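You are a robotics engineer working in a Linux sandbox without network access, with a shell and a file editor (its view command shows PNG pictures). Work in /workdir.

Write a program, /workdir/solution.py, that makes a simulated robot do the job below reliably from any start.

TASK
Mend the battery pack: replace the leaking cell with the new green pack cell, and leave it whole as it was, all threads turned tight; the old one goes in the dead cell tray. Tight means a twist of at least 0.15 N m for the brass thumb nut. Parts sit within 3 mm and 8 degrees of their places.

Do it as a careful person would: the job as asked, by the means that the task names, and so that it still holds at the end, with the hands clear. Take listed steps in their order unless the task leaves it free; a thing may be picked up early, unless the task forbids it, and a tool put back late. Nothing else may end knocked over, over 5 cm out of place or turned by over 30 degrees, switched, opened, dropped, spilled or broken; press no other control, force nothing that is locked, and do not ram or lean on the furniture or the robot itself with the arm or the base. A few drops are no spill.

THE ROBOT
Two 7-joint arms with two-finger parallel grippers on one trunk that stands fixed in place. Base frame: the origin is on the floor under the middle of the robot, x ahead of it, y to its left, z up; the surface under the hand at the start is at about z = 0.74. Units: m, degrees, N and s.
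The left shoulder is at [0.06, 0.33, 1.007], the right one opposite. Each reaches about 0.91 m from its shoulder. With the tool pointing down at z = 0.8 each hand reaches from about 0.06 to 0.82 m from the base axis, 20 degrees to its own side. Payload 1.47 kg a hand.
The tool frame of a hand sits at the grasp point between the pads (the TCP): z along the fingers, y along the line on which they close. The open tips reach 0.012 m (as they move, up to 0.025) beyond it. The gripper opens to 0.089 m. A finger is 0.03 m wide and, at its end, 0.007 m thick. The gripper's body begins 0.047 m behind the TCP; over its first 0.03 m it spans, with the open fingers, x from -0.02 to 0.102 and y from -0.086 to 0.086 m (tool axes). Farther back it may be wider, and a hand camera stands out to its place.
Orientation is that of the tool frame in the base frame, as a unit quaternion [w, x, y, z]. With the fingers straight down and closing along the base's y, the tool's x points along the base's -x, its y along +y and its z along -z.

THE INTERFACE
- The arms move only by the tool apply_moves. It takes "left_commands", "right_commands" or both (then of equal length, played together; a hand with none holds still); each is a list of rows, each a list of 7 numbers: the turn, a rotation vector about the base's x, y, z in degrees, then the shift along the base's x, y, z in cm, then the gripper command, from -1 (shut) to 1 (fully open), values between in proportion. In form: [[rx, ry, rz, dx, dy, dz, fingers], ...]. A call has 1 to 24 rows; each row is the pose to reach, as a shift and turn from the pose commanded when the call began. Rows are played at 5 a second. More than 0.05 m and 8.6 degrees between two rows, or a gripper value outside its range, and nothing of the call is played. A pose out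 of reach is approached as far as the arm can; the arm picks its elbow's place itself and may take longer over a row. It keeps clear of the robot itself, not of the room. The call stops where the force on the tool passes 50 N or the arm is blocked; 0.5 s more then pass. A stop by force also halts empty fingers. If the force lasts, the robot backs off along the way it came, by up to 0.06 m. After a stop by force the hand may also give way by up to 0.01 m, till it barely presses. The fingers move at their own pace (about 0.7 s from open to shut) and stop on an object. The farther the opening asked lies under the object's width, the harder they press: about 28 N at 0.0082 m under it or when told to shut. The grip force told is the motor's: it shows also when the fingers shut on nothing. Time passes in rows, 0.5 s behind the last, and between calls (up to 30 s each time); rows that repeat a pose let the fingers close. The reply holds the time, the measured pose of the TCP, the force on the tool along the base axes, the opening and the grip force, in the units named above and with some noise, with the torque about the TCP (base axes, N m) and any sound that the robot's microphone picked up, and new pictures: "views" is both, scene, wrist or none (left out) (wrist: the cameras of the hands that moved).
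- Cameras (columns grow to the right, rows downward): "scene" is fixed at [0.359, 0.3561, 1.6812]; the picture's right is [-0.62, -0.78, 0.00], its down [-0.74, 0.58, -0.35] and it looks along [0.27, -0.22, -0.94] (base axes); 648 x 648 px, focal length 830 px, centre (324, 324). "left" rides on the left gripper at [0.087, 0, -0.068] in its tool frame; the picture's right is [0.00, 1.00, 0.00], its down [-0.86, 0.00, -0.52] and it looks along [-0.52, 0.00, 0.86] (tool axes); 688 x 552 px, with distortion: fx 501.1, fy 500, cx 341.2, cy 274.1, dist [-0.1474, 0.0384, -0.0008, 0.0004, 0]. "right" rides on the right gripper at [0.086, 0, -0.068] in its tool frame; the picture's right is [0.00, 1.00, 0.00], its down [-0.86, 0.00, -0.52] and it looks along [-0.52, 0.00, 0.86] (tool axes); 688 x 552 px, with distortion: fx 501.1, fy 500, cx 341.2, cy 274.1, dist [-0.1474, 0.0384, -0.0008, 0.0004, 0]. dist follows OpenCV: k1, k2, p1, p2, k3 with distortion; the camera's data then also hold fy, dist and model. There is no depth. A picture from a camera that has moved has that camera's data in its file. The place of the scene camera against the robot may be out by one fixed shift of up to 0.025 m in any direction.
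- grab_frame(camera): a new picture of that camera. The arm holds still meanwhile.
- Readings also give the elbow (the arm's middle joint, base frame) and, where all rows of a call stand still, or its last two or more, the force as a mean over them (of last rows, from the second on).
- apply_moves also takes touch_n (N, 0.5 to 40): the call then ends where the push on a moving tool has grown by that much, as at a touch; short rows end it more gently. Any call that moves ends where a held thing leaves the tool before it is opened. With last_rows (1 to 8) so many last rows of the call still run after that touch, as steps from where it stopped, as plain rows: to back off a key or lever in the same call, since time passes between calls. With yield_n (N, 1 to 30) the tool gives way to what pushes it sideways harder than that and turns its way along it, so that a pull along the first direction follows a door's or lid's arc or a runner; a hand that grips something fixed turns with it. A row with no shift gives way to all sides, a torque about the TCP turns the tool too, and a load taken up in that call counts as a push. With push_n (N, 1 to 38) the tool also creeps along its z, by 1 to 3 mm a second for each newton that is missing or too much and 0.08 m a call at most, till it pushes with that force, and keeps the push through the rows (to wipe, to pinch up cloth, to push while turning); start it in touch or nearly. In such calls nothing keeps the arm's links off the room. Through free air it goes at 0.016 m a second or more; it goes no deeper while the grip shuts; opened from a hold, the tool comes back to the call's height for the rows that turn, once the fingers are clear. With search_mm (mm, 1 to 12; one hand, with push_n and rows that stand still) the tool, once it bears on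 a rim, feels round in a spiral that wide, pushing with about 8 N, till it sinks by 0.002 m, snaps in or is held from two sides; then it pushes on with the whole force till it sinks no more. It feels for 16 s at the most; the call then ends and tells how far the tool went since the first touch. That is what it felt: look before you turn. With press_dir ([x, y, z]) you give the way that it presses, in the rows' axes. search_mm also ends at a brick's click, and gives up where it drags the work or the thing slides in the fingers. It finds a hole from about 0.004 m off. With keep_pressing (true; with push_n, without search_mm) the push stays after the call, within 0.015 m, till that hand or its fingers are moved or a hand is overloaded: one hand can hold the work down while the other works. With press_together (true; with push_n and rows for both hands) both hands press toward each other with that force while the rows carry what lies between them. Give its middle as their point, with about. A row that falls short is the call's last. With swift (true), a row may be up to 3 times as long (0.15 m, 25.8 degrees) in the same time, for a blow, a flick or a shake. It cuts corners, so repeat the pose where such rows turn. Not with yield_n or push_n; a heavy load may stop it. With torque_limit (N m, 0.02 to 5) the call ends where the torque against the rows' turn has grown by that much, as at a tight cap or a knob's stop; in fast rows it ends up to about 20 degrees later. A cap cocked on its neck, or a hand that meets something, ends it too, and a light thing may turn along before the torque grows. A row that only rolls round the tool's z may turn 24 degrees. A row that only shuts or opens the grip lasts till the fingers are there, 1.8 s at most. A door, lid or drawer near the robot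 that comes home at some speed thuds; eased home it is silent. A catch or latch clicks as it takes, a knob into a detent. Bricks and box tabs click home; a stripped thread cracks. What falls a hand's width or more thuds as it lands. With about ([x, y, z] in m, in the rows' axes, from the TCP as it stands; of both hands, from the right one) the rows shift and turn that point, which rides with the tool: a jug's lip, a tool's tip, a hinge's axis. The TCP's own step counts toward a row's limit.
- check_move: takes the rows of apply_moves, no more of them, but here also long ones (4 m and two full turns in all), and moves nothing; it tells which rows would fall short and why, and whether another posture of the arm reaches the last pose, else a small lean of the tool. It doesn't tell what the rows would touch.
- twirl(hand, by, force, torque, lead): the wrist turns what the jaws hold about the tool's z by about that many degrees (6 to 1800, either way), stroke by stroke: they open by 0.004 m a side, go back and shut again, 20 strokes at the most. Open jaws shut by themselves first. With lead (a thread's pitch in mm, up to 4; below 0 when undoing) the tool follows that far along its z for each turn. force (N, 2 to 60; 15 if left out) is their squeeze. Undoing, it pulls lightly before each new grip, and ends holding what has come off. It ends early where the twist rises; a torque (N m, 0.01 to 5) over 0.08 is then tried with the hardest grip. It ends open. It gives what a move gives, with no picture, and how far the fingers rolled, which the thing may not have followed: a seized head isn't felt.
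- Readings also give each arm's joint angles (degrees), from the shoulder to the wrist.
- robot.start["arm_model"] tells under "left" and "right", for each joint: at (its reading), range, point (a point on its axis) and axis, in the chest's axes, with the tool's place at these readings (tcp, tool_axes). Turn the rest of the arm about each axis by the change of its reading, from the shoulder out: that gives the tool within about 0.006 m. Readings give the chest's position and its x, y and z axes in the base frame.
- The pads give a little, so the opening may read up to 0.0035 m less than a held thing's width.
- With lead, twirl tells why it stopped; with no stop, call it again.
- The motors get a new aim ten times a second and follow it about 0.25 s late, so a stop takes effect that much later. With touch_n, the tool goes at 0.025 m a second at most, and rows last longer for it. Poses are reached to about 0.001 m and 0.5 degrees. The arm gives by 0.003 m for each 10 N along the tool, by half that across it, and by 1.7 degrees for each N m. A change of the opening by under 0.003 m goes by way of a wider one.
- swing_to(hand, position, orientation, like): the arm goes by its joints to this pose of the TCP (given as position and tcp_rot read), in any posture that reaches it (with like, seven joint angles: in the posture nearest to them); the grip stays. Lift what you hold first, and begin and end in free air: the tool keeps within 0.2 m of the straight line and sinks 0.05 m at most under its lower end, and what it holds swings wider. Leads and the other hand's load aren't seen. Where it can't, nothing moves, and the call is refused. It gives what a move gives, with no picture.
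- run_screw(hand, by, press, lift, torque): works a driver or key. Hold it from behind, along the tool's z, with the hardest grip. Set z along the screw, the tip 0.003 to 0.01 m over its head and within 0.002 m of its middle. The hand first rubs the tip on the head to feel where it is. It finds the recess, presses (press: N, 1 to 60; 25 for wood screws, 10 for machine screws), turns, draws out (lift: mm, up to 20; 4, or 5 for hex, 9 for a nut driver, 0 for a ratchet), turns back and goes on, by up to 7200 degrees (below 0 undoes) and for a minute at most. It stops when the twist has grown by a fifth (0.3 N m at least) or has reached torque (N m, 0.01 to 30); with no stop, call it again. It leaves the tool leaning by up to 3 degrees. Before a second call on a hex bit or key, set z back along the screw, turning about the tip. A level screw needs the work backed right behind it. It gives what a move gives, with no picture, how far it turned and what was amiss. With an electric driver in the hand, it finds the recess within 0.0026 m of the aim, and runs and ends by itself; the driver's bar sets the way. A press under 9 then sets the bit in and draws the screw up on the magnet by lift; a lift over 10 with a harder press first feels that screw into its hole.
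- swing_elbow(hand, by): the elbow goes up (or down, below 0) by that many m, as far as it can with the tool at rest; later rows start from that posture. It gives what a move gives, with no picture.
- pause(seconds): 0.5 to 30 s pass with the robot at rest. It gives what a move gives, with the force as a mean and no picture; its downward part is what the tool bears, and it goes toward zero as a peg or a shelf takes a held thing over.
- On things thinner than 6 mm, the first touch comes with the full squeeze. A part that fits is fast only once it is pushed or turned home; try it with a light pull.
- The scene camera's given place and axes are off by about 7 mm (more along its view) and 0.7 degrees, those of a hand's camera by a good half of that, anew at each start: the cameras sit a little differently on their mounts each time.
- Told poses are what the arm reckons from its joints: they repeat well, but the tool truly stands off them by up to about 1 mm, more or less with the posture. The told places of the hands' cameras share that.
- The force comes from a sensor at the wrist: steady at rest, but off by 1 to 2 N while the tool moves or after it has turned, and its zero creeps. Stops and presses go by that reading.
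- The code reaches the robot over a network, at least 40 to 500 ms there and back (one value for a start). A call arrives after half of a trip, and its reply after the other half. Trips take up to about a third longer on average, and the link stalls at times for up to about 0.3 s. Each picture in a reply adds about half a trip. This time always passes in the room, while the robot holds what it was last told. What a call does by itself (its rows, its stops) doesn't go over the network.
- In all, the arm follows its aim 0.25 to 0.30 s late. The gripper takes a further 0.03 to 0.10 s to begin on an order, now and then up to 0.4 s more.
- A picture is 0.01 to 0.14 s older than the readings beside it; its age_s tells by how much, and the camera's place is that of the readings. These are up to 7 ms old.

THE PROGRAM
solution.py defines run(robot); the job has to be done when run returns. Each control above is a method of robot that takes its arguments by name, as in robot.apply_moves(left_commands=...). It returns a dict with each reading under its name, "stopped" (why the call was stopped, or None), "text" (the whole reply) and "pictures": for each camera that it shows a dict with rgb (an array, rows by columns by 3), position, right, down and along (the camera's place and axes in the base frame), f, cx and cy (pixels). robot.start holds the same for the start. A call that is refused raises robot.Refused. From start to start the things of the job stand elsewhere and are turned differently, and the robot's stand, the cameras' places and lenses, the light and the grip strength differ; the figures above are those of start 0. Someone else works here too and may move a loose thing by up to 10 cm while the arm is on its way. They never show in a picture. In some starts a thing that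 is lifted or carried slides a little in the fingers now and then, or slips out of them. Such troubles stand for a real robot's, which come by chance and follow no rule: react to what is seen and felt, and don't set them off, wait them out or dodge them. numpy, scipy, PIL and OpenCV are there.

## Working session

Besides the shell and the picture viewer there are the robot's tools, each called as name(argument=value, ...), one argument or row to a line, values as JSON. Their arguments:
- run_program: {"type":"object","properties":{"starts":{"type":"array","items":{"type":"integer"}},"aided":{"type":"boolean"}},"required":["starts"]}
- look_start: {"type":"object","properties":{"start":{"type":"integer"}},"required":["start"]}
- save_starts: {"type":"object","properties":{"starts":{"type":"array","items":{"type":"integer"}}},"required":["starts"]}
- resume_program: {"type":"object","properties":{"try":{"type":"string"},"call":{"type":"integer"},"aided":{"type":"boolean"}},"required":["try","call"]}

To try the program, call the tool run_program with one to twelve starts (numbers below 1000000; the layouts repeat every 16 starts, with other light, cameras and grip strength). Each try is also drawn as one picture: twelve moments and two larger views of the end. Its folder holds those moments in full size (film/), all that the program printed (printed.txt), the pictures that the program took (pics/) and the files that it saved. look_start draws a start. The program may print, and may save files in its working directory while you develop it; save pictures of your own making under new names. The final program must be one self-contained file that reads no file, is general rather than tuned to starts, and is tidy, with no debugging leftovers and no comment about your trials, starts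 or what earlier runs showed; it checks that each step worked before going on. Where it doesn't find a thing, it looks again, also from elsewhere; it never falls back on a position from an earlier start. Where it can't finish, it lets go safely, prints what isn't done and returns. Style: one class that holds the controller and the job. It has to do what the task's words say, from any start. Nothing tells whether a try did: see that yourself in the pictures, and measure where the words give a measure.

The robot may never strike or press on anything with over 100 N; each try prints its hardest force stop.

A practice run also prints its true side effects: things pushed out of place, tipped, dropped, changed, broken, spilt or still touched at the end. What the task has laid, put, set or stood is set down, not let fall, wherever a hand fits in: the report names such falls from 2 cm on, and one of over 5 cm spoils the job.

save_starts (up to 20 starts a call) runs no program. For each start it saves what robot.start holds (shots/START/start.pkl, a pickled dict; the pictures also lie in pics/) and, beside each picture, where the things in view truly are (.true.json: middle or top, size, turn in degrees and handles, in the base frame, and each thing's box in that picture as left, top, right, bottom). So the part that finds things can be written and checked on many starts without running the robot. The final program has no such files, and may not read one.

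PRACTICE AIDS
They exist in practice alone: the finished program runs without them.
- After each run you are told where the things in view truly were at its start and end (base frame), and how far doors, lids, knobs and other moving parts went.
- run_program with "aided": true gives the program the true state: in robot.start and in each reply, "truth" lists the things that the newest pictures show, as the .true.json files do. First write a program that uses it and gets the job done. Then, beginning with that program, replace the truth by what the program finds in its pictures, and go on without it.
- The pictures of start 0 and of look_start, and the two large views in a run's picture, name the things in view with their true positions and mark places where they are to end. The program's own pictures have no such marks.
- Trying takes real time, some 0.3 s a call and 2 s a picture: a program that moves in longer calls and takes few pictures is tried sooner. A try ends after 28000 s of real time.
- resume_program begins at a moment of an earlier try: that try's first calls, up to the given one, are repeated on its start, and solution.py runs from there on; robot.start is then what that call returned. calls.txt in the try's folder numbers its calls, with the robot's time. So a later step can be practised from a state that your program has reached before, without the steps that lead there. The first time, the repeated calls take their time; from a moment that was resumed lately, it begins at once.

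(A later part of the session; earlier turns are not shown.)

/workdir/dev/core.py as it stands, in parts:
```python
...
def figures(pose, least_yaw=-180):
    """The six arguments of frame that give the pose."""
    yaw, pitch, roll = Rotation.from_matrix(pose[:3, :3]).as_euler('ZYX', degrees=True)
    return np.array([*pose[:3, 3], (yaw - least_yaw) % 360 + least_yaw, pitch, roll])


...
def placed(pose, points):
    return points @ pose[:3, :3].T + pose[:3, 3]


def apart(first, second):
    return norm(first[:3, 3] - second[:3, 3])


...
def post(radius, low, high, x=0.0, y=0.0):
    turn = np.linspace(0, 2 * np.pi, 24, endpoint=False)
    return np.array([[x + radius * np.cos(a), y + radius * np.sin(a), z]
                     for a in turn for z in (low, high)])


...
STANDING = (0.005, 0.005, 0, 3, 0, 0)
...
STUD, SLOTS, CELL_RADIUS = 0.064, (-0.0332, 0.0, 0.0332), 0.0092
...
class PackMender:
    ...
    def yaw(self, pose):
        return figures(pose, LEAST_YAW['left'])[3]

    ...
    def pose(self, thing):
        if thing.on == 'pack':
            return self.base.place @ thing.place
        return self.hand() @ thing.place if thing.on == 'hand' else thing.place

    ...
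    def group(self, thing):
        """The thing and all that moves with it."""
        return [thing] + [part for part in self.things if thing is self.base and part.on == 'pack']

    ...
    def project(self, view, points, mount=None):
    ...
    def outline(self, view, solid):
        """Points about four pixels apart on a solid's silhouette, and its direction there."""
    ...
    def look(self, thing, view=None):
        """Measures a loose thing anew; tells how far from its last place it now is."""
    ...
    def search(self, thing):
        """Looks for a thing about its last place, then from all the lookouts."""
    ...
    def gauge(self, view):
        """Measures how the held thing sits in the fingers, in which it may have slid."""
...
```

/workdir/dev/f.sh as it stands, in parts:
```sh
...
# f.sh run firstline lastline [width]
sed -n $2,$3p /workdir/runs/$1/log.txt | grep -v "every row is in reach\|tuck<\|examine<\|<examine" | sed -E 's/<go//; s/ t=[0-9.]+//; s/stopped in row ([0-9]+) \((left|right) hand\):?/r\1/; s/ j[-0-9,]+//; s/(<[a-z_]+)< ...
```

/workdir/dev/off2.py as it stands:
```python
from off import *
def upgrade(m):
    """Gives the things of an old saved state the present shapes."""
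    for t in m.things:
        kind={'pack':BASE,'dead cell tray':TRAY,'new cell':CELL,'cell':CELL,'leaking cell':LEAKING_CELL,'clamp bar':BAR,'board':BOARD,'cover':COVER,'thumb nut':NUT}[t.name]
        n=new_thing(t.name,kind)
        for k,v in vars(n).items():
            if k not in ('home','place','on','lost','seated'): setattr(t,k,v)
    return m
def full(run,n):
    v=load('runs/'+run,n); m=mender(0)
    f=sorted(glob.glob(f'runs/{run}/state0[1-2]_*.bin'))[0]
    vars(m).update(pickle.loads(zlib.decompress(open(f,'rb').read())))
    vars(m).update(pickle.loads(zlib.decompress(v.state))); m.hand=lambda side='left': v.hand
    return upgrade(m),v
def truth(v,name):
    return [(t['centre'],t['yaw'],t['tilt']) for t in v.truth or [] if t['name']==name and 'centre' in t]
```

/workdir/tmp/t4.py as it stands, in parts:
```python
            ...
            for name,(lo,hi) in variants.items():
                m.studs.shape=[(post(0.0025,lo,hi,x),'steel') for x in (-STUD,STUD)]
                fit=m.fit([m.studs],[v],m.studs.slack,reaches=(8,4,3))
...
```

```bash
cd /workdir && cat > tmp/t6.py <<'E'
import sys,re; sys.path.insert(0,'dev')
from off2 import *
import glob,os
np.set_printoptions(precision=2,suppress=True,linewidth=200)
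rows=[]
for d in sorted(glob.glob('runs/024_start*')):
    run=os.path.basename(d)
    L=open(d+'/log.txt').read().split('\n')
    ns=[int(re.search(r'VIEW (\d+)',l).group(1)) for l in L if 'VIEW' in l and 'unscrew' in l or 'VIEW' in l and 'wind_up' in l][:4]
    for n in ns:
        m,v=full(run,n); H=v.hand; R=H[:3,:3].T
        try: m.look(m.base,v)
        except RuntimeError: continue
        nut=min(m.nuts,key=lambda t:apart(m.pose(t),H))
        if nut.on!='pack': continue
        fit=m.fit([nut],[v],STANDING)
        fit2=m.fit([nut],[v],(0.005,0.005,0.005,3,0,0))
        tr=min([t for t in v.truth if t['name']=='brass thumb nut'],key=lambda t: norm(np.array(t['centre'])-H[:3,3]))
        rows.append([int(run.split('start')[1]),n,m.yaw(H),(H[2,3]-0.74)*1e3,*(R@(fit.pose-m.pose(nut))[:3,3]*1e3)[:2],fit.support,*(R@(fit2.pose-m.pose(nut))[:3,3]*1e3),*(R@(m.pose(nut)[:3,3]-tr['centre'])*1e3)[:2],tr['foot_top_z'][0]*1e3-740,tr['foot_top_z'][1]*1e3-740])
rows=np.array(rows); print(rows); print(rows.mean(0))
E
python tmp/t6.py
```

```text
[[   0.     11.   -109.95  155.     -0.01    0.13    0.86   -0.86    0.18    1.52   -0.18    0.43   62.     77.  ]
 [   0.     12.   -109.95   90.4     0.24    0.08    0.64   -0.33    0.12    0.58    0.16    1.27   62.     77.  ]
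 [   1.     11.   -120.82  155.8    -0.08    0.02    0.81   -0.72   -0.02    1.25    1.26    0.73   62.     77.  ]
 [   1.     12.   -120.82   90.3     0.1    -0.05    0.66   -0.55    0.      0.74    1.29    0.49   62.     77.  ]
 [   1.     15.   -210.85  154.3     0.08    0.05    0.76   -0.86    0.04    1.76   -0.93    0.53   62.     77.  ]
 [   1.     16.   -210.85   90.5     0.34    0.17    0.52   -0.88    0.06    1.28   -0.92    0.29   62.     77.  ]
 [  10.     11.   -107.09  156.     -0.11    0.09    0.83   -0.67    0.11    1.04    2.21    0.37   62.     77.  ]
 [  10.     12.   -106.58   90.2     0.07    0.07    0.61   -0.29    0.1     0.36    2.16    0.37   62.     77.  ]
 [  10.     15.    -47.03  154.3     0.09    0.      0.63   -0.58   -0.01    1.16    0.74   -0.48   62.     77.  ]
 [  10.     16.    -46.77   91.      0.1    -0.01    0.48    0.12   -0.     -0.04    0.73   -0.48   62.     77.  ]
 [  12.     11.   -103.4   156.2     0.01   -0.13    0.91   -0.74   -0.1     1.3    -1.4     0.37   62.     77.  ]
 [  12.     12.   -103.4    91.1    -0.03   -0.12    0.64   -0.28   -0.1     0.22   -1.02    0.42   62.     77.  ]
 [  12.     15.   -103.65  156.6     0.03   -0.03    0.65   -0.83    0.      1.4    -0.92    0.48   62.     77.  ]
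 [  12.     16.   -103.07   91.1     0.04    0.08    0.62   -0.42    0.09    0.44   -0.53    0.6    62.     77.  ]
 [  13.     11.   -112.43  155.7    -0.11   -0.08    0.91   -0.67   -0.06    0.96    1.32    0.3    62.     77.  ]
 [  13.     12.   -111.92   90.6     0.12   -0.03    0.69   -0.19   -0.      0.33    1.72    0.08   62.     77.  ]
 [  13.     15.    -51.95  155.3     0.15   -0.2     0.67   -1.02   -0.1     1.9     0.63   -0.16   62.     77.  ]
 [  13.     16.    -51.95   90.7     0.04   -0.03    0.48   -0.63   -0.04    0.76    0.77   -0.31   62.     77.  ]
 [  14.     11.   -132.35  155.1    -0.1    -0.05    0.86   -0.58   -0.      0.87    0.86    1.21   62.     77.  ]
 [  14.     12.   -132.35   89.6     0.11   -0.15    0.67   -0.47   -0.06    0.59    0.98    1.26   62.     77.  ]
 [  14.     13.   -192.52  155.7     0.05   -0.3     0.83   -0.55   -0.21    1.03   -0.79    1.15   62.     77.  ]
 [  14.     14.   -192.52   90.7     0.19   -0.37    0.57   -0.51   -0.35    0.71   -0.49    1.23   62.     77.  ]
 [  15.     11.   -130.1   155.9    -0.06    0.07    0.8    -0.58    0.01    0.99   -1.2     0.8    62.     77.  ]
 [  15.     12.   -130.1    90.2    -0.07   -0.01    0.59   -0.2    -0.02    0.13   -1.      0.61   62.     77.  ]
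 [  15.     15.    -39.99  155.9     0.1    -0.25    0.73   -0.9    -0.25    1.8     0.41    0.58   62.     77.  ]
 [  15.     16.    -40.13   90.5     0.01   -0.07    0.54   -1.07   -0.07    1.13    0.74    0.63   62.     77.  ]
 [   2.     11.   -100.39  155.7     0.07    0.06    0.85   -0.58    0.06    1.22    0.15    0.99   62.     77.  ]
 [   2.     12.   -100.14   90.7     0.1     0.03    0.66   -0.03    0.04    0.13    0.27    1.32   62.     77.  ]
 [   2.     15.    -40.24  155.4     0.12   -0.01    0.68   -0.64    0.01    1.34    1.35    1.02   62.     77.  ]
 [   2.     16.    -40.24   90.9     0.17    0.01    0.49   -0.07    0.03    0.25    1.48    0.81   62.     77.  ]
 [   4.     11.    -91.3   156.     -0.03   -0.05    0.82   -0.85    0.06    1.57    1.52    0.65   62.     77.  ]
 [   4.     12.    -91.3    90.6     0.07   -0.07    0.68   -0.65   -0.      0.81    1.69    0.81   62.     77.  ]
 [   4.     15.    -31.21  155.7     0.07   -0.12    0.75   -0.66   -0.04    1.31    2.37   -0.78   62.     77.  ]
 [   4.     16.    -31.1    90.6     0.18   -0.02    0.52   -0.62    0.01    0.83    2.29   -1.12   62.     77.  ]
 [   5.     11.    -71.36  155.3    -0.03   -0.03    0.66   -1.49    0.08    2.76    1.29   -0.88   62.     77.  ]
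 [   5.     12.    -71.36   91.1    -0.03   -0.02    0.64   -0.87    0.03    0.89    1.26   -0.57   62.     77.  ]
 [   5.     15.   -161.36  154.7     0.15    0.2     0.65   -0.73    0.23    1.63    0.93    1.2    62.     77.  ]
 [   5.     16.   -160.08   91.5     0.14    0.17    0.54   -1.06    0.18    1.23    0.98    1.3    62.     77.  ]
 [   7.     11.   -109.12  156.     -0.17   -0.01    0.86   -0.91    0.08    1.36    0.15   -1.54   62.     77.  ]
 [   7.     12.   -109.22   90.3    -0.17    0.07    0.64   -0.39    0.07    0.23    0.33   -1.23   62.     77.  ]
 [   7.     15.   -109.12  155.2     0.02    0.      0.72   -0.66    0.02    1.23   -0.8    -1.88   62.     77.  ]
 [   7.     16.   -107.98   90.4    -0.04    0.22    0.58   -0.62    0.23    0.61   -0.42   -1.76   62.     77.  ]
 [   8.     11.    -61.34  155.3    -0.14    0.05    0.87   -0.97    0.03    1.45    1.06    1.07   62.     77.  ]
 [   8.     12.    -61.49   90.6    -0.15    0.03    0.67   -0.64    0.09    0.48    1.29    1.12   62.     77.  ]
 [   8.     17.   -121.33  155.      0.01    0.07    0.67   -1.14    0.1     1.86   -0.33    2.32   62.     77.  ]
 [   8.     18.   -121.85   90.1    -0.27    0.18    0.71   -0.77    0.23    0.49   -0.4     2.37   62.     77.  ]]
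[   7.91   13.41 -102.48  123.04    0.03   -0.01    0.69   -0.64    0.02    1.      0.5     0.39   62.     77.  ]
```

```bash
cd /workdir && cat > tmp/t3.py <<'E'
import sys,re; sys.path.insert(0,'dev')
from off2 import *
out=[]
for run,n in (('024_start7',77),('024_start7',78),('024_start7',91)):
    m,v=full(run,n)
    nut=min(m.nuts,key=lambda t:apart(m.pose(t),v.hand))
    print(n,figures(inv(v.hand)@m.pose(nut)).round(4),figures(inv(v.hand)@v.camera).round(4),figures(v.hand).round(4),truth(v,'brass thumb nut'))
    x0,y0=270,300; S=4
    im=cv2.resize(v.rgb[y0:y0+170,x0:x0+140].astype(np.uint8),None,fx=S,fy=S,interpolation=cv2.INTER_CUBIC)
    for solids,col in (([s for s,_ in m.solids([nut])][:3],(0,255,0)),):
        for s in solids:
            for p in m.project(v,m.outline(v,s)[0]):
                cv2.circle(im,(int((p[0]-x0+.5)*S),int((p[1]-y0+.5)*S)),2,col,-1)
    out.append(im)
cv2.imwrite('tmp/v.png',np.hstack(out)[...,::-1])
E
python tmp/t3.py
```

```text
77 [-0.0005  0.0001 -0.0283  0.3923 -0.202  -0.301 ] [ -0.0865  -0.0009   0.0678  89.9502  -0.0541 148.8316] [   0.5806    0.2312    0.769  -105.3655    0.204     0.2996] [([0.582, 0.231, 0.747], 83.0, 0), ([0.617, 0.179, 0.747], 166.0, 0)]
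78 [-0.0003  0.     -0.0276  0.     -0.1381 -0.    ] [ -0.0855  -0.0003   0.0683  90.0721   0.0265 148.9718] [   0.4955    0.1816    0.8704 -164.7125   -0.1441    0.2119] [([0.496, 0.181, 0.85], 25.0, 0), ([0.617, 0.179, 0.747], 166.0, 0)]
91 [ 0.0002 -0.0007 -0.0275  0.2856  0.0828  0.2424] [ -0.0854  -0.0003   0.0681  90.0481   0.0133 148.8768] [   0.4975    0.1823    0.8343 -165.1815   -0.0841   -0.242 ] [([0.497, 0.182, 0.814], 24.0, 0), ([0.617, 0.179, 0.747], 166.0, 0)]
```

View /workdir/tmp/v.png

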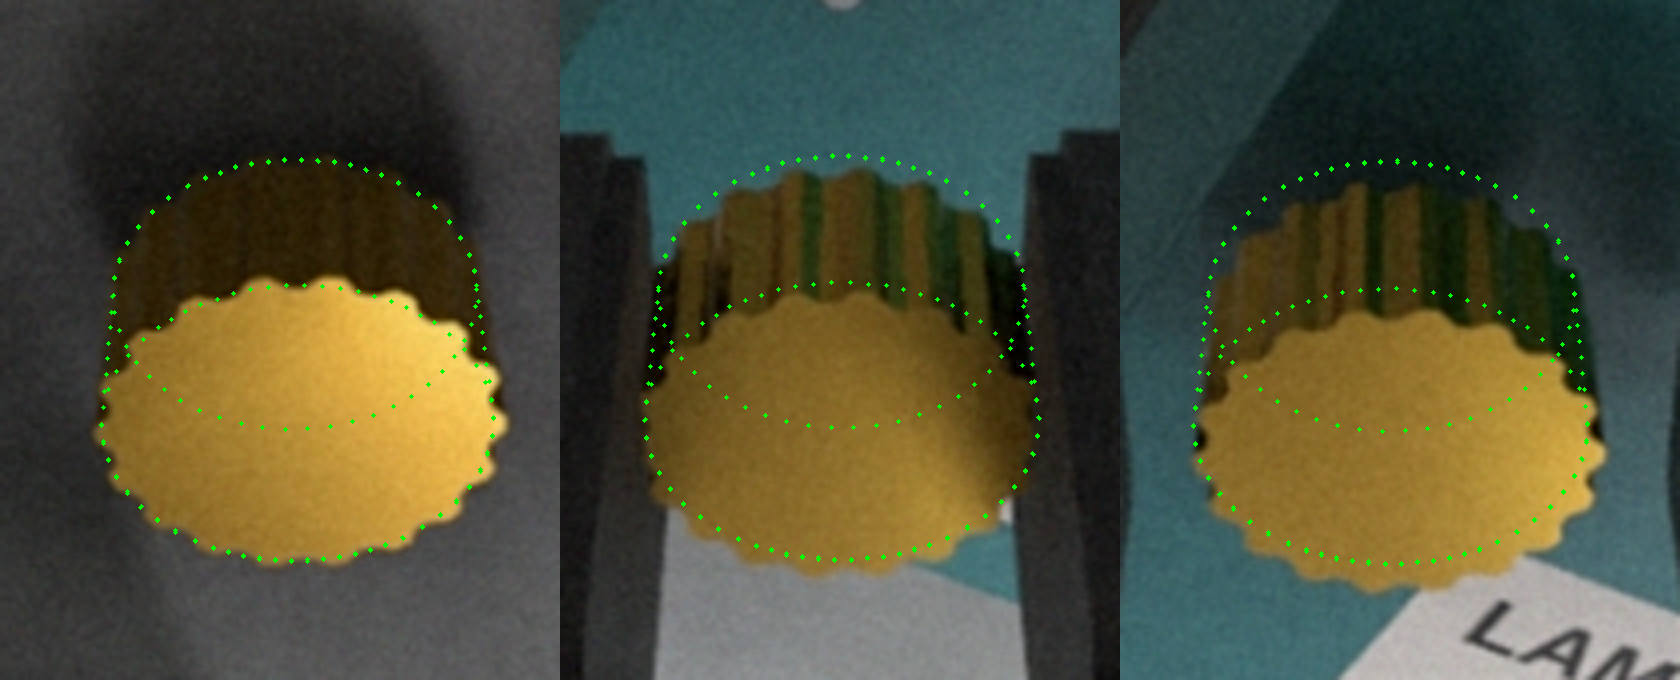

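```bash
cd /workdir && cat > tmp/t7.py <<'E'
import sys,re; sys.path.insert(0,'dev')
from off2 import *
np.set_printoptions(precision=4,suppress=True,linewidth=200)
for n in list(range(11,17))+list(range(74,100)):
    m,v=full('024_start7',n)
    print(n,figures(inv(v.hand)@v.camera),figures(v.hand), truth(v,'battery pack base'),truth(v,'brass thumb nut')[:2])
E
python tmp/t7.py | cut -c1-250
```

```text
11 [ -0.0863  -0.0008   0.0679  90.0062   0.0494 148.8449] [   0.508     0.1871    0.896  -109.1247   -0.1059    0.3464] [([0.488, 0.126, 0.776], -109.0, 0)] [([0.509, 0.187, 0.809], -109.0, 0), ([0.467, 0.066, 0.809], -109.0, 0)]
12 [ -0.0861  -0.0011   0.0682  90.0742  -0.0908 148.9006] [   0.5075    0.1875    0.8303 -109.218    -0.1328    0.1869] [([0.488, 0.126, 0.776], -109.0, 0)] [([0.509, 0.187, 0.809], -109.0, 0), ([0.467, 0.066, 0.809], -109.0, 0)]
13 [ -0.0877  -0.0005   0.068   90.0176   0.0521 148.7445] [  0.5075   0.1868   0.8628 -30.2688   0.0599   0.2213] [([0.487, 0.126, 0.776], -108.0, 0)] [([0.508, 0.187, 0.842], 158.0, 0), ([0.468, 0.065, 0.809], -108.0, 0)]
14 [ -0.0866  -0.0008   0.0676  89.9873  -0.0165 148.7894] [   0.581     0.2296    0.8043 -104.7029    0.8034   -0.1036] [([0.487, 0.126, 0.776], -108.0, 0)] [([0.581, 0.23, 0.783], 83.0, 1), ([0.468, 0.065, 0.809], -108.0, 0)]
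15 [ -0.0864  -0.001    0.0681  90.0334   0.0143 148.8694] [   0.4658    0.0665    0.8952 -109.1242    0.1202    0.2262] [([0.487, 0.126, 0.776], -108.0, 0)] [([0.582, 0.231, 0.747], 83.0, 0), ([0.468, 0.065, 0.809], -108.0, 0)]
16 [ -0.0862  -0.0008   0.0682  89.9764   0.0203 148.8309] [   0.4665    0.0665    0.8304 -107.979    -0.16      0.0253] [([0.487, 0.126, 0.776], -108.0, 0)] [([0.582, 0.231, 0.747], 83.0, 0), ([0.468, 0.065, 0.809], -108.0, 0)]
74 [ -0.0864  -0.0013   0.0678  90.0694  -0.0329 148.7215] [   0.4797    0.1196    0.909  -105.5267    0.1606   -0.0219] [([0.48, 0.119, 0.776], -106.0, 0)] [([0.582, 0.231, 0.747], 83.0, 0), ([0.617, 0.179, 0.747], 166.0, 0)]
75 [ -0.0865  -0.001    0.0681  90.0713  -0.0225 148.8358] [   0.4789    0.1189    0.8499 -106.0083    0.0689   -0.0915] [([0.48, 0.119, 0.776], -106.0, 0)] [([0.582, 0.231, 0.747], 83.0, 0), ([0.617, 0.179, 0.747], 166.0, 0)]
76 [ -0.0863  -0.0009   0.0682  89.9683  -0.0226 148.8877] [   0.5812    0.231     0.8338 -104.8629    0.0698   -0.0908] [([0.48, 0.119, 0.776], -106.0, 0)] [([0.582, 0.231, 0.747], 83.0, 0), ([0.617, 0.179, 0.747], 166.0, 0)]
77 [ -0.0865  -0.0009   0.0678  89.9502  -0.0541 148.8316] [   0.5806    0.2312    0.769  -105.3655    0.204     0.2996] [([0.48, 0.119, 0.776], -106.0, 0)] [([0.582, 0.231, 0.747], 83.0, 0), ([0.617, 0.179, 0.747], 166.0, 0)]
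78 [ -0.0855  -0.0003   0.0683  90.0721   0.0265 148.9718] [   0.4955    0.1816    0.8704 -164.7125   -0.1441    0.2119] [([0.48, 0.119, 0.776], -106.0, 0)] [([0.496, 0.181, 0.85], 25.0, 0), ([0.617, 0.179, 0.747], 166.0, 0)]
79 [ -0.0855  -0.0008   0.0677  90.0221  -0.0585 148.8207] [   0.4982    0.1814    0.8449 -165.4098    0.9383   -0.1109] [([0.48, 0.119, 0.776], -106.0, 0)] [([0.499, 0.181, 0.824], 24.0, 1), ([0.617, 0.179, 0.747], 166.0, 0)]
80 [ -0.0853  -0.0006   0.0677  89.9942  -0.1004 148.8097] [   0.4986    0.1826    0.8634 -165.4084    0.3264    0.1573] [([0.48, 0.119, 0.776], -106.0, 0)] [([0.499, 0.182, 0.842], 24.0, 0), ([0.617, 0.179, 0.747], 166.0, 0)]
81 [ -0.0857  -0.0006   0.0678  90.0269  -0.0548 148.8249] [   0.4982    0.1819    0.8449 -165.4098    0.9383   -0.1109] [([0.48, 0.119, 0.776], -106.0, 0)] [([0.499, 0.182, 0.824], 24.0, 1), ([0.617, 0.179, 0.747], 166.0, 0)]
82 [ -0.0857  -0.0006   0.0679  90.0267  -0.0463 148.8339] [   0.4982    0.1806    0.8625 -165.4098    0.9383   -0.1109] [([0.48, 0.119, 0.776], -106.0, 0)] [([0.499, 0.181, 0.842], 24.0, 1), ([0.617, 0.179, 0.747], 166.0, 0)]
83 [ -0.0857  -0.0004   0.0682  90.0654  -0.0222 148.9072] [   0.498     0.1806    0.8444 -165.4042    1.0928    0.4865] [([0.48, 0.119, 0.776], -106.0, 0)] [([0.499, 0.18, 0.824], 24.0, 1), ([0.617, 0.179, 0.747], 166.0, 0)]
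84 [ -0.0854  -0.0002   0.0682  89.9871  -0.0075 148.9248] [   0.4986    0.1829    0.8627 -165.2958    0.3702   -0.1833] [([0.48, 0.119, 0.776], -106.0, 0)] [([0.499, 0.183, 0.842], 24.0, 0), ([0.617, 0.179, 0.747], 166.0, 0)]
85 [ -0.0857  -0.0003   0.0683  90.0038   0.0083 148.8438] [   0.4989    0.1831    0.844  -165.2952    0.9236    0.0037] [([0.48, 0.119, 0.776], -106.0, 0)] [([0.499, 0.183, 0.823], 24.0, 1), ([0.617, 0.179, 0.747], 166.0, 0)]
86 [ -0.0856  -0.0005   0.068   90.0072  -0.004  148.8397] [   0.4995    0.1804    0.8622 -165.2952    0.9236    0.0037] [([0.48, 0.119, 0.776], -106.0, 0)] [([0.5, 0.18, 0.841], 24.0, 1), ([0.617, 0.179, 0.747], 166.0, 0)]
87 [ -0.0857  -0.0007   0.0682  89.9669  -0.0287 148.9087] [   0.4993    0.1809    0.8438 -165.2942    0.4252    0.2859] [([0.48, 0.119, 0.776], -106.0, 0)] [([0.5, 0.181, 0.823], 24.0, 1), ([0.617, 0.179, 0.747], 166.0, 0)]
88 [ -0.0858  -0.0007   0.068   90.0619   0.0188 148.8715] [   0.4973    0.1816    0.8621 -165.4097    0.5974   -0.1546] [([0.48, 0.119, 0.776], -106.0, 0)] [([0.498, 0.182, 0.841], 24.0, 1), ([0.617, 0.179, 0.747], 166.0, 0)]
89 [ -0.0857  -0.0005   0.0677  90.0755   0.0459 148.801 ] [   0.4966    0.1817    0.8446 -165.4086    1.151     0.0319] [([0.48, 0.119, 0.776], -106.0, 0)] [([0.497, 0.182, 0.824], 24.0, 1), ([0.617, 0.179, 0.747], 166.0, 0)]
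90 [ -0.0856  -0.0003   0.0678  90.0015   0.0129 148.848 ] [   0.4972    0.1825    0.9002 -165.1821   -0.1579    0.326 ] [([0.48, 0.12, 0.776], -105.0, 0)] [([0.497, 0.182, 0.814], 24.0, 0), ([0.617, 0.179, 0.747], 166.0, 0)]
91 [ -0.0854  -0.0003   0.0681  90.0481   0.0133 148.8768] [   0.4975    0.1823    0.8343 -165.1815   -0.0841   -0.242 ] [([0.48, 0.12, 0.776], -105.0, 0)] [([0.497, 0.182, 0.814], 24.0, 0), ([0.617, 0.179, 0.747], 166.0, 0)]
92 [ -0.0875  -0.0006   0.0682  89.9963  -0.0429 148.8718] [  0.4738   0.139    0.9408 -74.8857   0.0213  -0.1606] [([0.479, 0.122, 0.776], -105.0, 0)] [([0.496, 0.184, 0.809], -3.0, 0), ([0.617, 0.179, 0.747], 166.0, 0)]
93 [ -0.0873  -0.0007   0.0679  90.0564   0.0117 148.7495] [  0.6159   0.1804   0.8336 -39.6236   0.2544   0.0301] [([0.479, 0.122, 0.776], -105.0, 0)] [([0.496, 0.184, 0.809], -3.0, 0), ([0.617, 0.179, 0.747], 166.0, 0)]
94 [ -0.0871  -0.0006   0.0681  89.9706  -0.0093 148.8976] [  0.6163   0.1802   0.7686 -39.1538  -0.324    0.1152] [([0.479, 0.122, 0.776], -105.0, 0)] [([0.496, 0.184, 0.809], -3.0, 0), ([0.617, 0.179, 0.747], 166.0, 0)]
95 [ -0.0855  -0.0004   0.0679  90.1355   0.0083 148.8486] [   0.4631    0.0621    0.8708 -164.9391   -0.1972   -0.2573] [([0.479, 0.122, 0.776], -105.0, 0)] [([0.496, 0.184, 0.809], -3.0, 0), ([0.462, 0.061, 0.85], 41.0, 2)]
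96 [ -0.0857  -0.0002   0.0678  90.015   -0.1279 148.9326] [   0.464     0.0621    0.844  -164.712    -0.2119   -0.1441] [([0.479, 0.122, 0.776], -105.0, 0)] [([0.496, 0.184, 0.809], -3.0, 0), ([0.463, 0.061, 0.823], 41.0, 1)]
97 [ -0.0855  -0.0003   0.0681  89.9601  -0.0647 148.9629] [   0.4647    0.0613    0.8621 -165.1805    0.6668    0.2022] [([0.479, 0.122, 0.776], -105.0, 0)] [([0.496, 0.184, 0.809], -3.0, 0), ([0.464, 0.06, 0.841], 40.0, 1)]
98 [ -0.0856  -0.0001   0.0681  89.9541  -0.0767 148.8253] [   0.4639    0.0623    0.8449 -164.8267    0.8256   -0.1213] [([0.479, 0.122, 0.776], -105.0, 0)] [([0.496, 0.184, 0.809], -3.0, 0), ([0.463, 0.061, 0.824], 40.0, 2)]
99 [ -0.0858  -0.0005   0.0682  90.0233  -0.0012 148.8464] [   0.4645    0.0604    0.8622 -165.4065    0.6383    0.4283] [([0.479, 0.122, 0.776], -105.0, 0)] [([0.496, 0.184, 0.809], -3.0, 0), ([0.464, 0.06, 0.842], 40.0, 1)]
```

```bash
cd /workdir && sed -i "s/^variants=.*/variants={'cur':(0.0625,0.0721),'a':(0.0600,0.0700),'b':(0.0605,0.0705),'c':(0.0595,0.0695),'d':(0.0600,0.0690)}/" tmp/t4.py && python tmp/t4.py; cat > tmp/t3.py <<'E'
import sys,re; sys.path.insert(0,'dev')
from off2 import *
out=[]
for run,n in (('024_start7',78),('024_start10',None),('024_start8',None),('024_start13',None)):
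    if n is None:
        L=open(f'runs/{run}/log.txt').read().split('\n')
        n=[int(re.search(r'VIEW (\d+)',l).group(1)) for j,l in enumerate(L) if 'VIEW' in l and 'aim<seat' in l and 'gauge thumb nut' in L[j+1]][0]
    m,v=full(run,n)
    m.gauge(v); m.look(m.base,v)
    col=[]
    for x in (-STUD,STUD):
        c=m.project(v,placed(m.base.place,np.array([[x,0,0.067]])))[0].astype(int)
        x0,y0=np.clip(c[0]-30,0,627),np.clip(c[1]-30,0,491); S=7
        im=cv2.resize(v.rgb[y0:y0+60,x0:x0+60].astype(np.uint8),None,fx=S,fy=S,interpolation=cv2.INTER_CUBIC)
        for s in [placed(m.base.place,s) for s,_ in m.studs.shape]:
            for p in m.project(v,m.outline(v,s)[0]):
                cv2.circle(im,(int((p[0]-x0+.5)*S),int((p[1]-y0+.5)*S)),2,(255,0,255),-1)
        col.append(im)
    out.append(np.vstack(col))
cv2.imwrite('tmp/v.png',np.hstack(out)[...,::-1])
E
python tmp/t3.py
```

```text
lost 024_start2 122
start high | pack xy | ['cur', 'a', 'b', 'c', 'd']
[ 2.    1.    0.98 -0.15  0.98  0.31  0.89 -0.11 -0.09  0.3   0.48 -0.26  0.16 -0.01 -0.14  0.23 -0.24 -0.15  0.32]
[ 4.    1.    1.58 -0.24  1.53 -0.11  0.99  0.81 -0.06  0.13  0.66 -0.28  0.26  0.6  -0.23  0.11  0.67 -0.13  0.14]
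[7.   1.   1.31 0.53 1.34 0.51 0.93 0.93 0.6  0.04 0.26 0.3  0.15 0.89 0.54 0.05 0.72 0.67 0.05]
[ 8.    1.    2.72 -0.86  2.48 -0.65  0.98  1.93 -0.6   0.11  1.53 -1.13  0.2   2.19 -0.57  0.08  2.03 -0.66  0.1 ]
[10.    1.    2.31 -0.53  2.12 -0.84  0.8   1.26 -0.76  0.13  1.19 -1.    0.21  1.29 -0.95  0.09  1.22 -0.68  0.09]
[12.    1.    1.8  -0.31  1.84 -0.05  0.88  0.77 -0.2   0.25  0.68 -0.44  0.19  0.68 -0.48  0.19  0.73 -0.2   0.27]
[13.    1.    1.72 -1.01  1.71 -0.93  0.9   1.06 -0.98  0.09  0.7  -1.16  0.09  1.49 -0.73  0.04  1.06 -0.98  0.09]
[15.    1.    2.42  0.27  2.45  0.56  0.98  1.91  0.71  0.13  1.61  0.12  0.21  1.98  0.75  0.13  1.91  0.71  0.13]
mean [ 8.85  1.    1.92 -0.36  1.86 -0.23  0.92  1.14 -0.24  0.14  0.92 -0.56  0.18  1.22 -0.29  0.11  1.09 -0.25  0.14]
std  [3.8  0.   0.91 0.8  0.82 0.77 0.09 1.17 0.95 0.15 0.89 0.83 0.12 1.32 1.14 0.12 1.22 0.96 0.15]
[ 2.    0.    0.99 -0.17  1.25 -0.12  0.51  0.31 -0.1   0.18  0.14 -0.46  0.32  0.57  0.26  0.07  0.29  0.    0.2 ]
[ 4.    0.    1.22  0.18  1.37  0.07  0.47  0.41  0.5   0.11  0.1  -0.08  0.25  1.06  0.58  0.03  0.41  0.5   0.11]
[ 7.    0.    1.49  0.48  1.65  0.5   0.71  1.27 -0.08  0.03  0.36 -0.07  0.23  1.28  0.15  0.01  1.27 -0.08  0.03]
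[ 8.    0.    2.52 -0.59  2.87 -0.73  0.55  1.52 -0.39  0.21  1.54 -0.84  0.27  1.97 -0.01  0.11  1.52 -0.39  0.21]
[10.    0.    2.11 -0.71  2.4  -0.52  0.53  1.53 -1.05  0.09  1.38 -0.82  0.17  0.73 -1.78  0.12  1.54 -1.05  0.09]
[12.    0.    1.85 -0.28  1.99 -0.33  0.64  0.96 -0.3   0.17  1.25 -0.45  0.18  1.22  0.28  0.12  0.96 -0.3   0.17]
[13.    0.    1.6  -0.7   1.75 -0.71  0.59  1.36 -0.43  0.04  0.45 -0.66  0.16  0.89 -0.38  0.05  1.28 -0.44  0.04]
[15.    0.    1.89  0.07  2.02  0.01  0.57  1.63  0.28  0.06  0.85  0.08  0.2   1.8   0.44  0.02  1.63  0.28  0.06]
mean [ 8.85  0.    1.78 -0.25  2.   -0.28  0.57  1.16 -0.23  0.12  0.83 -0.46  0.22  1.24 -0.09  0.07  1.15 -0.22  0.12]
std  [3.8  0.   0.8  0.64 0.82 0.63 0.11 0.81 0.73 0.1  0.86 0.62 0.1  1.01 0.86 0.07 0.82 0.74 0.1 ]
```

View /workdir/tmp/v.png

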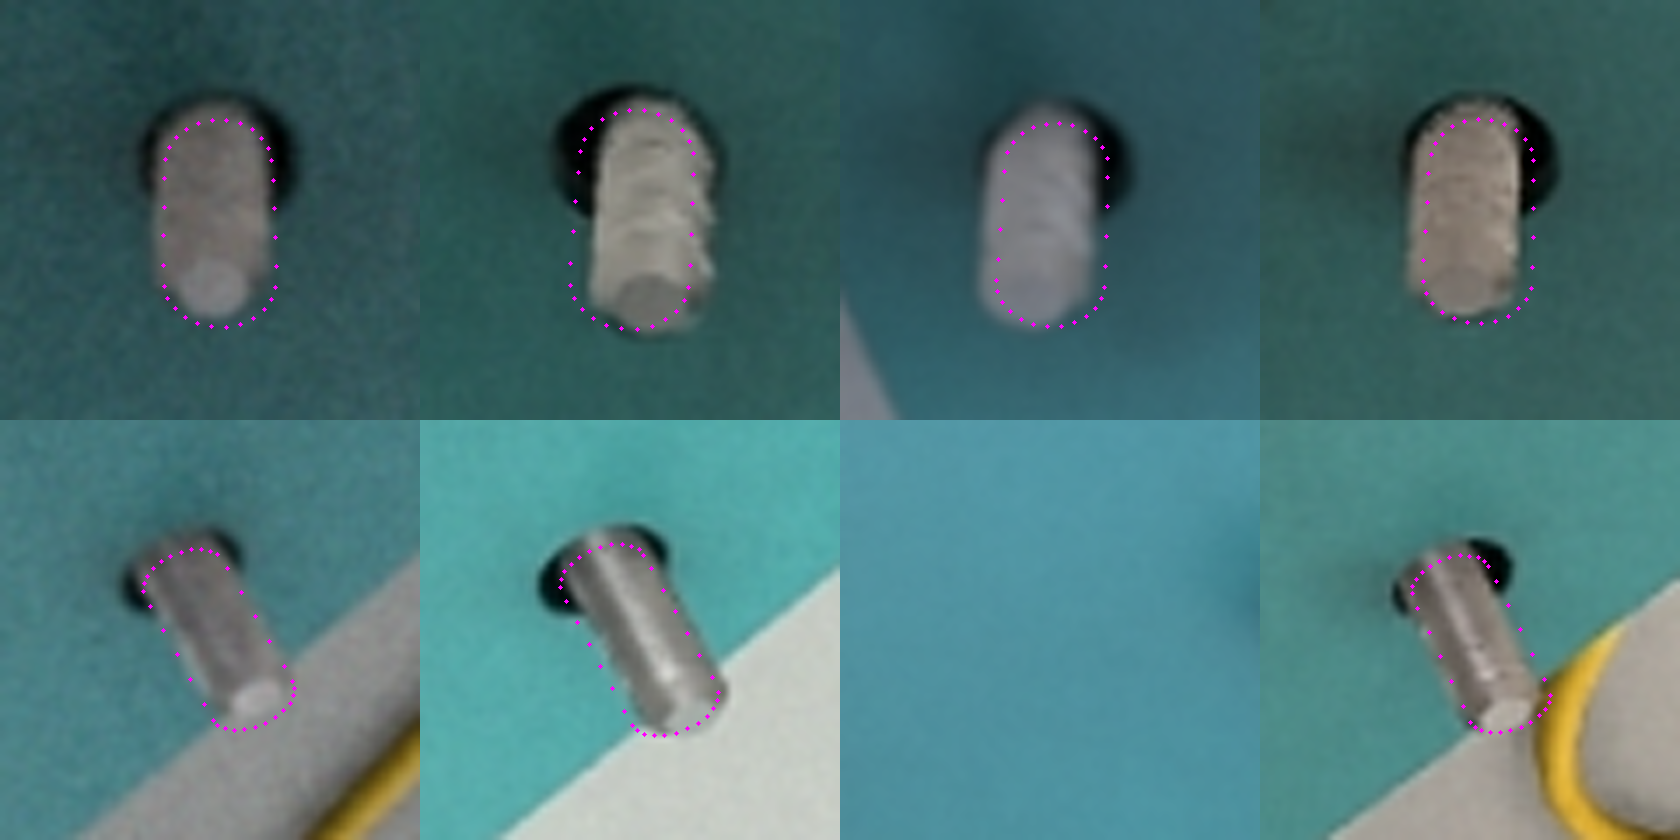

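```bash
cd /workdir && python - <<'E'
import re
s=open('tmp/t4.py').read()
s=re.sub(r"variants=.*","variants={'cur':(0.0625,0.0721),'a':(0.0605,0.071),'b':(0.060,0.071),'c':(0.060,0.0703),'d':(0.0595,0.0703)}",s,1)
s=s.replace("[(post(0.0025,lo,hi,x),'steel') for x","[(np.vstack([post(0.0025,lo,hi,x),post(0.0012,hi,0.0721,x)]),'steel') for x")
open('tmp/t4.py','w').write(s)
E
python tmp/t4.py
```

```text
lost 024_start2 122
start high | pack xy | ['cur', 'a', 'b', 'c', 'd']
[ 2.    1.    0.98 -0.15  0.98  0.31  0.89  0.09  0.27  0.92 -0.02  0.28  0.9  -0.29  0.26  0.91 -0.42  0.26  0.92]
[ 4.    1.    1.58 -0.24  1.53 -0.11  0.99  0.67 -0.13  0.89  0.6  -0.12  0.87  0.27 -0.13  0.84  0.19 -0.12  0.83]
[ 7.    1.    1.31  0.53  1.34  0.51  0.93  0.37  0.43  0.85  0.38  0.46  0.73  0.    0.43  0.83 -0.02  0.45  0.78]
[ 8.    1.    2.72 -0.86  2.48 -0.65  0.98  1.44 -0.59  0.95  1.31 -0.57  0.9   1.   -0.56  0.94  0.88 -0.54  0.92]
[10.    1.    2.31 -0.53  2.12 -0.84  0.8   1.09 -0.84  0.74  0.94 -0.84  0.71  0.69 -0.84  0.75  0.58 -0.83  0.73]
[12.    1.    1.8  -0.31  1.84 -0.05  0.88  0.88 -0.16  0.76  0.84 -0.13  0.67  0.47 -0.19  0.82  0.46 -0.16  0.71]
[13.    1.    1.72 -1.01  1.71 -0.93  0.9   0.78 -0.93  0.83  0.69 -0.91  0.78  0.35 -0.94  0.86  0.27 -0.92  0.83]
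[15.    1.    2.42  0.27  2.45  0.56  0.98  1.48  0.53  0.89  1.39  0.54  0.77  1.07  0.49  0.94  0.96  0.51  0.84]
mean [ 8.85  1.    1.92 -0.36  1.86 -0.23  0.92  0.89 -0.25  0.86  0.81 -0.24  0.79  0.48 -0.25  0.86  0.4  -0.24  0.82]
std  [3.8  0.   0.91 0.8  0.82 0.77 0.09 0.78 0.75 0.14 0.77 0.75 0.14 0.78 0.74 0.15 0.78 0.74 0.15]
[ 2.    0.    0.99 -0.17  1.25 -0.12  0.51  0.05 -0.22  0.52 -0.29 -0.24  0.5  -0.29 -0.27  0.48 -0.62 -0.24  0.5 ]
[ 4.    0.    1.22  0.18  1.37  0.07  0.47  0.04  0.11  0.47 -0.29  0.12  0.47 -0.29  0.12  0.47 -0.63  0.13  0.47]
[ 7.    0.    1.49  0.48  1.65  0.5   0.71  0.31  0.25  0.56 -0.06  0.33  0.48 -0.05  0.27  0.51 -0.39  0.29  0.48]
[ 8.    0.    2.52 -0.59  2.87 -0.73  0.55  1.45 -0.64  0.57  1.09 -0.62  0.57  1.09 -0.62  0.57  0.73 -0.59  0.57]
[10.    0.    2.11 -0.71  2.4  -0.52  0.53  0.81 -0.47  0.48  0.43 -0.44  0.55  0.43 -0.48  0.54  0.1  -0.47  0.56]
[12.    0.    1.85 -0.28  1.99 -0.33  0.64  0.76 -0.58  0.62  0.49 -0.63  0.59  0.48 -0.61  0.61  0.21 -0.67  0.57]
[13.    0.    1.6  -0.7   1.75 -0.71  0.59  0.42 -0.8   0.58  0.08 -0.8   0.54  0.11 -0.84  0.54 -0.26 -0.8   0.5 ]
[15.    0.    1.89  0.07  2.02  0.01  0.57  0.65 -0.06  0.56  0.3  -0.08  0.56  0.31 -0.08  0.57 -0.04 -0.1   0.56]
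mean [ 8.85  0.    1.78 -0.25  2.   -0.28  0.57  0.64 -0.34  0.55  0.29 -0.33  0.54  0.3  -0.34  0.54 -0.04 -0.34  0.53]
std  [3.8  0.   0.8  0.64 0.82 0.63 0.11 0.8  0.62 0.08 0.8  0.64 0.08 0.79 0.63 0.08 0.8  0.63 0.09]<stdin>:3: DeprecationWarning: 'count' is passed as positional argument
```

```bash
cd /workdir && grep "screw\|wind_up" runs/024_start7/log.txt | grep -v "check\|VIEW" | sed -E 's/<go//; s/ t=[0-9.]+//; s/F\[[^]]*\]//' | sed -n '1,22p;60,100p' | cut -c1-190; for s in 0 1 2 4 5 7 8 10 12 13 14 15; do echo -n "$s: "; grep -o " sw-\?[0-9]*" runs/024_start$s/log.txt | sed 's/ sw//' | sort -n | awk '{a[NR]=$1} END {print a[1], a[int(NR*0.05)], a[int(NR/2)], a[NR]}'; done
```

```text
45 fingers<reach_for<wind_up<unscrew [2] l[0.4856 0.1275 0.8656 | -109.0 0.1 -0.3]  T-0.01 w0.036 sw25 j94,25,-73,123,30,53,74 cpu4.9
47 move<travel<reach_for<wind_up [4] l[0.5080 0.1871 0.8960 | -109.1 -0.1 0.3]  T-0.01 w0.036 sw22 j92,21,-79,123,25,56,70
49 move<creep<reach_for<wind_up [15, 2.5] l[0.5075 0.1875 0.8303 | -109.2 -0.1 0.2]  T0.0 w0.036 sw25 j81,27,-66,126,34,48,64
51 tuck<wind_up<unscrew<pick_up swing_elbow['left', -0.0326730895026372] l[0.5076 0.1873 0.8305 | -109.2 -0.1 0.3]  T-0.01 w0.036 sw40 j88,40,-77,124,49,56,54
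52 tuck<wind_up<unscrew<pick_up swing_elbow['left', -0.03247543914795504] l[0.5077 0.1873 0.8305 | -109.2 -0.1 0.2]  T-0.01 w0.036 sw49 j90,49,-81,123,57,63,50
53 roll<wind_up<unscrew<pick_up [9] l[0.5072 0.1866 0.8306 | 60.0 0.2 -0.0]  T0.01 w0.036 sw16 j71,20,-54,126,23,44,-119
54 fingers<grip<unscrew<pick_up [2] l[0.5077 0.1864 0.8311 | 59.7 0.0 0.0]  T-0.01 w0.0236 sw16 j71,20,-55,126,23,44,-119
55 roll<unscrew<pick_up<take_off [23] l[0.5072 0.1871 0.8316 | -29.7 0.0 0.0]  T0.04 w0.0232 sw62 j92,61,-87,122,66,73,125
56 fingers<unscrew<pick_up<take_off [2] l[0.5072 0.1871 0.8316 | -29.8 0.0 0.0]  T0.02 w0.0364 sw62 j92,61,-87,122,66,73,124
57 roll<unscrew<pick_up<take_off [13] l[0.5073 0.1860 0.8308 | 59.5 -0.1 0.2]  T0.02 w0.0364 sw16 j71,20,-54,126,23,44,-119
58 fingers<grip<unscrew<pick_up [2] l[0.5077 0.1867 0.8313 | 59.7 -0.1 0.1]  T0.01 w0.0236 sw16 j71,20,-54,126,23,44,-119
59 roll<unscrew<pick_up<take_off [15] l[0.5075 0.1873 0.8319 | -30.1 -0.2 0.1]  T0.02 w0.0232 sw63 j92,61,-88,122,66,73,124
60 fingers<unscrew<pick_up<take_off [2] l[0.5076 0.1872 0.8319 | -30.1 -0.2 0.1]  T0.02 w0.0364 sw63 j92,61,-88,122,66,73,124
61 roll<unscrew<pick_up<take_off [12] l[0.5078 0.1868 0.8323 | 59.6 -0.1 0.1]  T0.02 w0.0364 sw16 j72,20,-55,126,23,45,-119
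62 fingers<grip<unscrew<pick_up [2] l[0.5080 0.1872 0.8324 | 60.2 -0.1 0.1]  T0.01 w0.0236 sw16 j72,20,-55,126,23,45,-119
63 roll<unscrew<pick_up<take_off [15] l[0.5069 0.1875 0.8326 | -30.0 -0.1 -0.1]  T0.0 w0.0236 sw63 j92,61,-88,122,66,73,124
64 fingers<unscrew<pick_up<take_off [2] l[0.5074 0.1872 0.8321 | -29.8 -0.1 -0.1]  T0.03 w0.0355 sw63 j92,61,-88,122,66,73,124
65 roll<unscrew<pick_up<take_off [13] l[0.5076 0.1869 0.8325 | 59.6 -0.1 -0.1]  T0.01 w0.0355 sw16 j72,20,-56,126,23,45,-119
66 fingers<grip<unscrew<pick_up [2] l[0.5073 0.1872 0.8322 | 59.7 -0.1 0.1]  T0.01 w0.0236 sw16 j72,20,-56,126,23,45,-119
67 roll<unscrew<pick_up<take_off [15] l[0.5072 0.1871 0.8328 | -30.1 0.0 0.1]  T0.05 w0.0236 sw63 j92,62,-88,122,66,74,124
68 fingers<unscrew<pick_up<take_off [2] l[0.5073 0.1871 0.8328 | -30.1 0.0 0.1]  T0.03 w0.0364 sw63 j92,62,-88,122,66,74,124
69 roll<unscrew<pick_up<take_off [12] l[0.5072 0.1872 0.8330 | 59.8 -0.1 -0.1]  T0.01 w0.0364 sw17 j72,20,-56,126,23,45,-119
126 roll<unscrew<pick_up<take_off [13] l[0.4662 0.0664 0.8315 | 59.3 -0.1 0.2]  T0.01 w0.0355 sw16 j81,21,-50,123,22,46,-104
127 fingers<grip<unscrew<pick_up [2] l[0.4659 0.0662 0.8315 | 59.9 -0.1 0.2]  T0.0 w0.0236 sw16 j81,21,-50,123,22,46,-103
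128 roll<unscrew<pick_up<take_off [15] l[0.4659 0.0658 0.8320 | -30.3 -0.1 0.0]  T0.05 w0.0236 sw61 j104,60,-85,119,64,72,141
129 fingers<unscrew<pick_up<take_off [2] l[0.4661 0.0662 0.8322 | -30.3 -0.1 0.0]  T0.03 w0.0355 sw60 j104,59,-85,119,64,72,141
130 roll<unscrew<pick_up<take_off [12] l[0.4661 0.0659 0.8321 | 59.8 0.1 0.1]  T0.02 w0.0355 sw16 j81,21,-50,123,23,46,-103
131 fingers<grip<unscrew<pick_up [2] l[0.4661 0.0661 0.8328 | 59.7 0.0 0.2]  T0.0 w0.0236 sw16 j81,21,-50,123,22,46,-103
132 roll<unscrew<pick_up<take_off [15] l[0.4659 0.0661 0.8333 | -29.8 -0.3 0.1]  T0.02 w0.0236 sw61 j105,60,-86,119,65,72,141
133 fingers<unscrew<pick_up<take_off [2] l[0.4659 0.0662 0.8333 | -29.9 -0.3 0.1]  T0.03 w0.0364 sw61 j105,60,-86,119,65,72,141
134 roll<unscrew<pick_up<take_off [13] l[0.4657 0.0666 0.8330 | 60.1 -0.1 0.1]  T0.02 w0.0364 sw16 j82,21,-51,123,23,46,-103
135 fingers<grip<unscrew<pick_up [2] l[0.4657 0.0662 0.8331 | 60.0 -0.1 0.1]  T0.01 w0.0236 sw16 j82,21,-50,123,23,46,-103
136 roll<unscrew<pick_up<take_off [15] l[0.4661 0.0659 0.8335 | -29.8 -0.4 0.1]  T0.04 w0.0236 sw61 j105,60,-86,119,65,72,141
137 fingers<unscrew<pick_up<take_off [2] l[0.4662 0.0669 0.8336 | -29.8 0.1 -0.3]  T0.03 w0.0364 sw61 j104,60,-86,119,65,73,141
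138 roll<unscrew<pick_up<take_off [13] l[0.4664 0.0660 0.8341 | 59.5 -0.3 -0.0]  T0.02 w0.0364 sw16 j82,21,-51,123,22,46,-103
139 fingers<grip<unscrew<pick_up [2] l[0.4665 0.0659 0.8332 | 59.7 -0.3 -0.0]  T0.0 w0.0236 sw16 j82,21,-51,123,23,46,-104
140 roll<unscrew<pick_up<take_off [15] l[0.4662 0.0655 0.8338 | -30.1 -0.1 0.1]  T0.03 w0.0236 sw61 j104,60,-86,119,65,73,141
141 fingers<unscrew<pick_up<take_off [2] l[0.4664 0.0668 0.8337 | -30.2 -0.2 0.1]  T0.03 w0.0364 sw61 j104,60,-86,119,65,72,140
142 roll<unscrew<pick_up<take_off [12] l[0.4664 0.0665 0.8344 | 59.8 -0.1 0.2]  T0.02 w0.0364 sw16 j81,21,-50,123,22,46,-103
143 fingers<grip<unscrew<pick_up [2] l[0.4661 0.0665 0.8340 | 59.8 0.0 0.2]  T0.01 w0.0236 sw16 j81,21,-50,123,22,46,-103
144 roll<unscrew<pick_up<take_off [15] l[0.4663 0.0663 0.8345 | -29.9 -0.1 0.0]  T0.05 w0.0236 sw61 j104,60,-86,119,65,73,141
145 fingers<unscrew<pick_up<take_off [2] l[0.4663 0.0663 0.8345 | -30.0 -0.1 0.0]  T0.03 w0.0364 sw61 j104,60,-86,119,65,73,141
146 roll<unscrew<pick_up<take_off [12] l[0.4660 0.0660 0.8349 | 60.0 -0.2 0.1]  T0.01 w0.0364 sw17 j83,21,-52,123,23,46,-103
147 fingers<grip<unscrew<pick_up [2] l[0.4659 0.0664 0.8349 | 59.7 -0.2 0.1]  T0.0 w0.0236 sw17 j83,21,-52,123,23,46,-104
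148 roll<unscrew<pick_up<take_off [15] l[0.4655 0.0658 0.8353 | -30.0 -0.1 -0.1]  T0.01 w0.0236 sw62 j105,60,-86,119,65,73,141
149 fingers<unscrew<pick_up<take_off [2] l[0.4658 0.0663 0.8353 | -29.9 -0.3 -0.1]  T0.03 w0.0364 sw62 j105,60,-86,119,65,73,141
150 roll<unscrew<pick_up<take_off [13] l[0.4663 0.0664 0.8351 | 59.9 -0.1 0.1]  T0.02 w0.0364 sw16 j82,21,-51,123,23,46,-104
151 fingers<grip<unscrew<pick_up [2] l[0.4663 0.0664 0.8353 | 59.7 -0.1 0.1]  T0.01 w0.0236 sw16 j82,21,-51,123,23,46,-104
152 roll<unscrew<pick_up<take_off [15] l[0.4661 0.0657 0.8364 | -29.9 -0.4 0.2]  T0.03 w0.0236 sw62 j105,61,-86,119,65,73,141
153 load<unscrew<pick_up<take_off pause[0.5] l[0.4664 0.0657 0.8353 | -30.1 -0.3 0.1]  T0.04 w0.0236 sw62 j105,60,-86,119,65,73,140
154 feel<unscrew<pick_up<take_off [4, 2] l[0.4660 0.0668 0.8396 | -30.1 -0.3 0.2]  T-0.01 w0.0236 sw62 j105,60,-87,119,65,73,141
155 load<unscrew<pick_up<take_off pause[0.5] l[0.4658 0.0664 0.8395 | -30.1 -0.3 0.2]  T-0.01 w0.0236 sw62 j105,60,-87,119,65,73,141
607 move<travel<reach_for<wind_up [4] l[0.4972 0.1825 0.9002 | -165.2 -0.2 0.3]  T0.0 w0.0355 sw17 j96,17,-81,124,21,55,18
609 move<creep<reach_for<wind_up [15, 2.5] l[0.4975 0.1823 0.8343 | -165.2 -0.1 -0.2]  T0.0 w0.0355 sw23 j84,24,-67,127,31,47,11
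611 move<settle<reach_for<wind_up [2] l[0.4964 0.1824 0.8353 | -164.6 -0.1 -0.2]  T0.01 w0.0355 sw23 j84,24,-68,127,31,48,12
612 tuck<wind_up<screw<fasten swing_elbow['left', -0.021921773937558703] l[0.4965 0.1823 0.8348 | -164.7 -0.1 -0.2]  T0.0 w0.0355 sw33 j90,34,-76,126,42,53,4
613 roll<wind_up<screw<fasten [4] l[0.4960 0.1818 0.8348 | -74.7 0.1 0.1]  T0.01 w0.0355 sw52 j94,51,-84,125,58,65,84
614 screw<fasten twirl['left', 180, 60, 0.22, 0.8] l[0.4966 0.1822 0.8346 | 105.0 -0.1 -0.1]  T0.01 w0.0355 sw8 j57,12,-39,129,12,42,-65
615 roll<screw<fasten [9] l[0.4970 0.1822 0.8349 | -74.6 -0.3 0.0]  T0.02 w0.0355 sw23 j84,24,-68,128,32,47,101
616 screw<fasten twirl['left', 180, 60, 0.22, 0.8] l[0.4966 0.1827 0.8344 | 105.1 -0.2 0.1]  T0.01 w0.0355 sw4 j39,10,-20,129,5,42,-60
617 roll<screw<fasten [8] l[0.4968 0.1831 0.8340 | -74.8 0.0 0.0]  T0.02 w0.0355 sw8 j58,13,-40,129,12,42,115
618 screw<fasten twirl['left', 180, 60, 0.22, 0.8] l[0.4967 0.1827 0.8338 | 105.2 -0.1 -0.1]  T0.01 w0.0355 sw1 j23,10,-5,129,1,41,-57
619 roll<screw<fasten [8] l[0.4972 0.1828 0.8343 | -75.0 -0.1 0.1]  T0.02 w0.0355 sw3 j38,10,-19,129,5,41,120
0:   26 65
1:   33 63
2: -23  27 72
4: -8  29 74
5:   28 65
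7: -25 -16 24 69
8: -6  27 69
10: -41  20 61
12: -9  25 66
13: -8  24 65
14: -28 -27 28 77
15: -7  28 70
```

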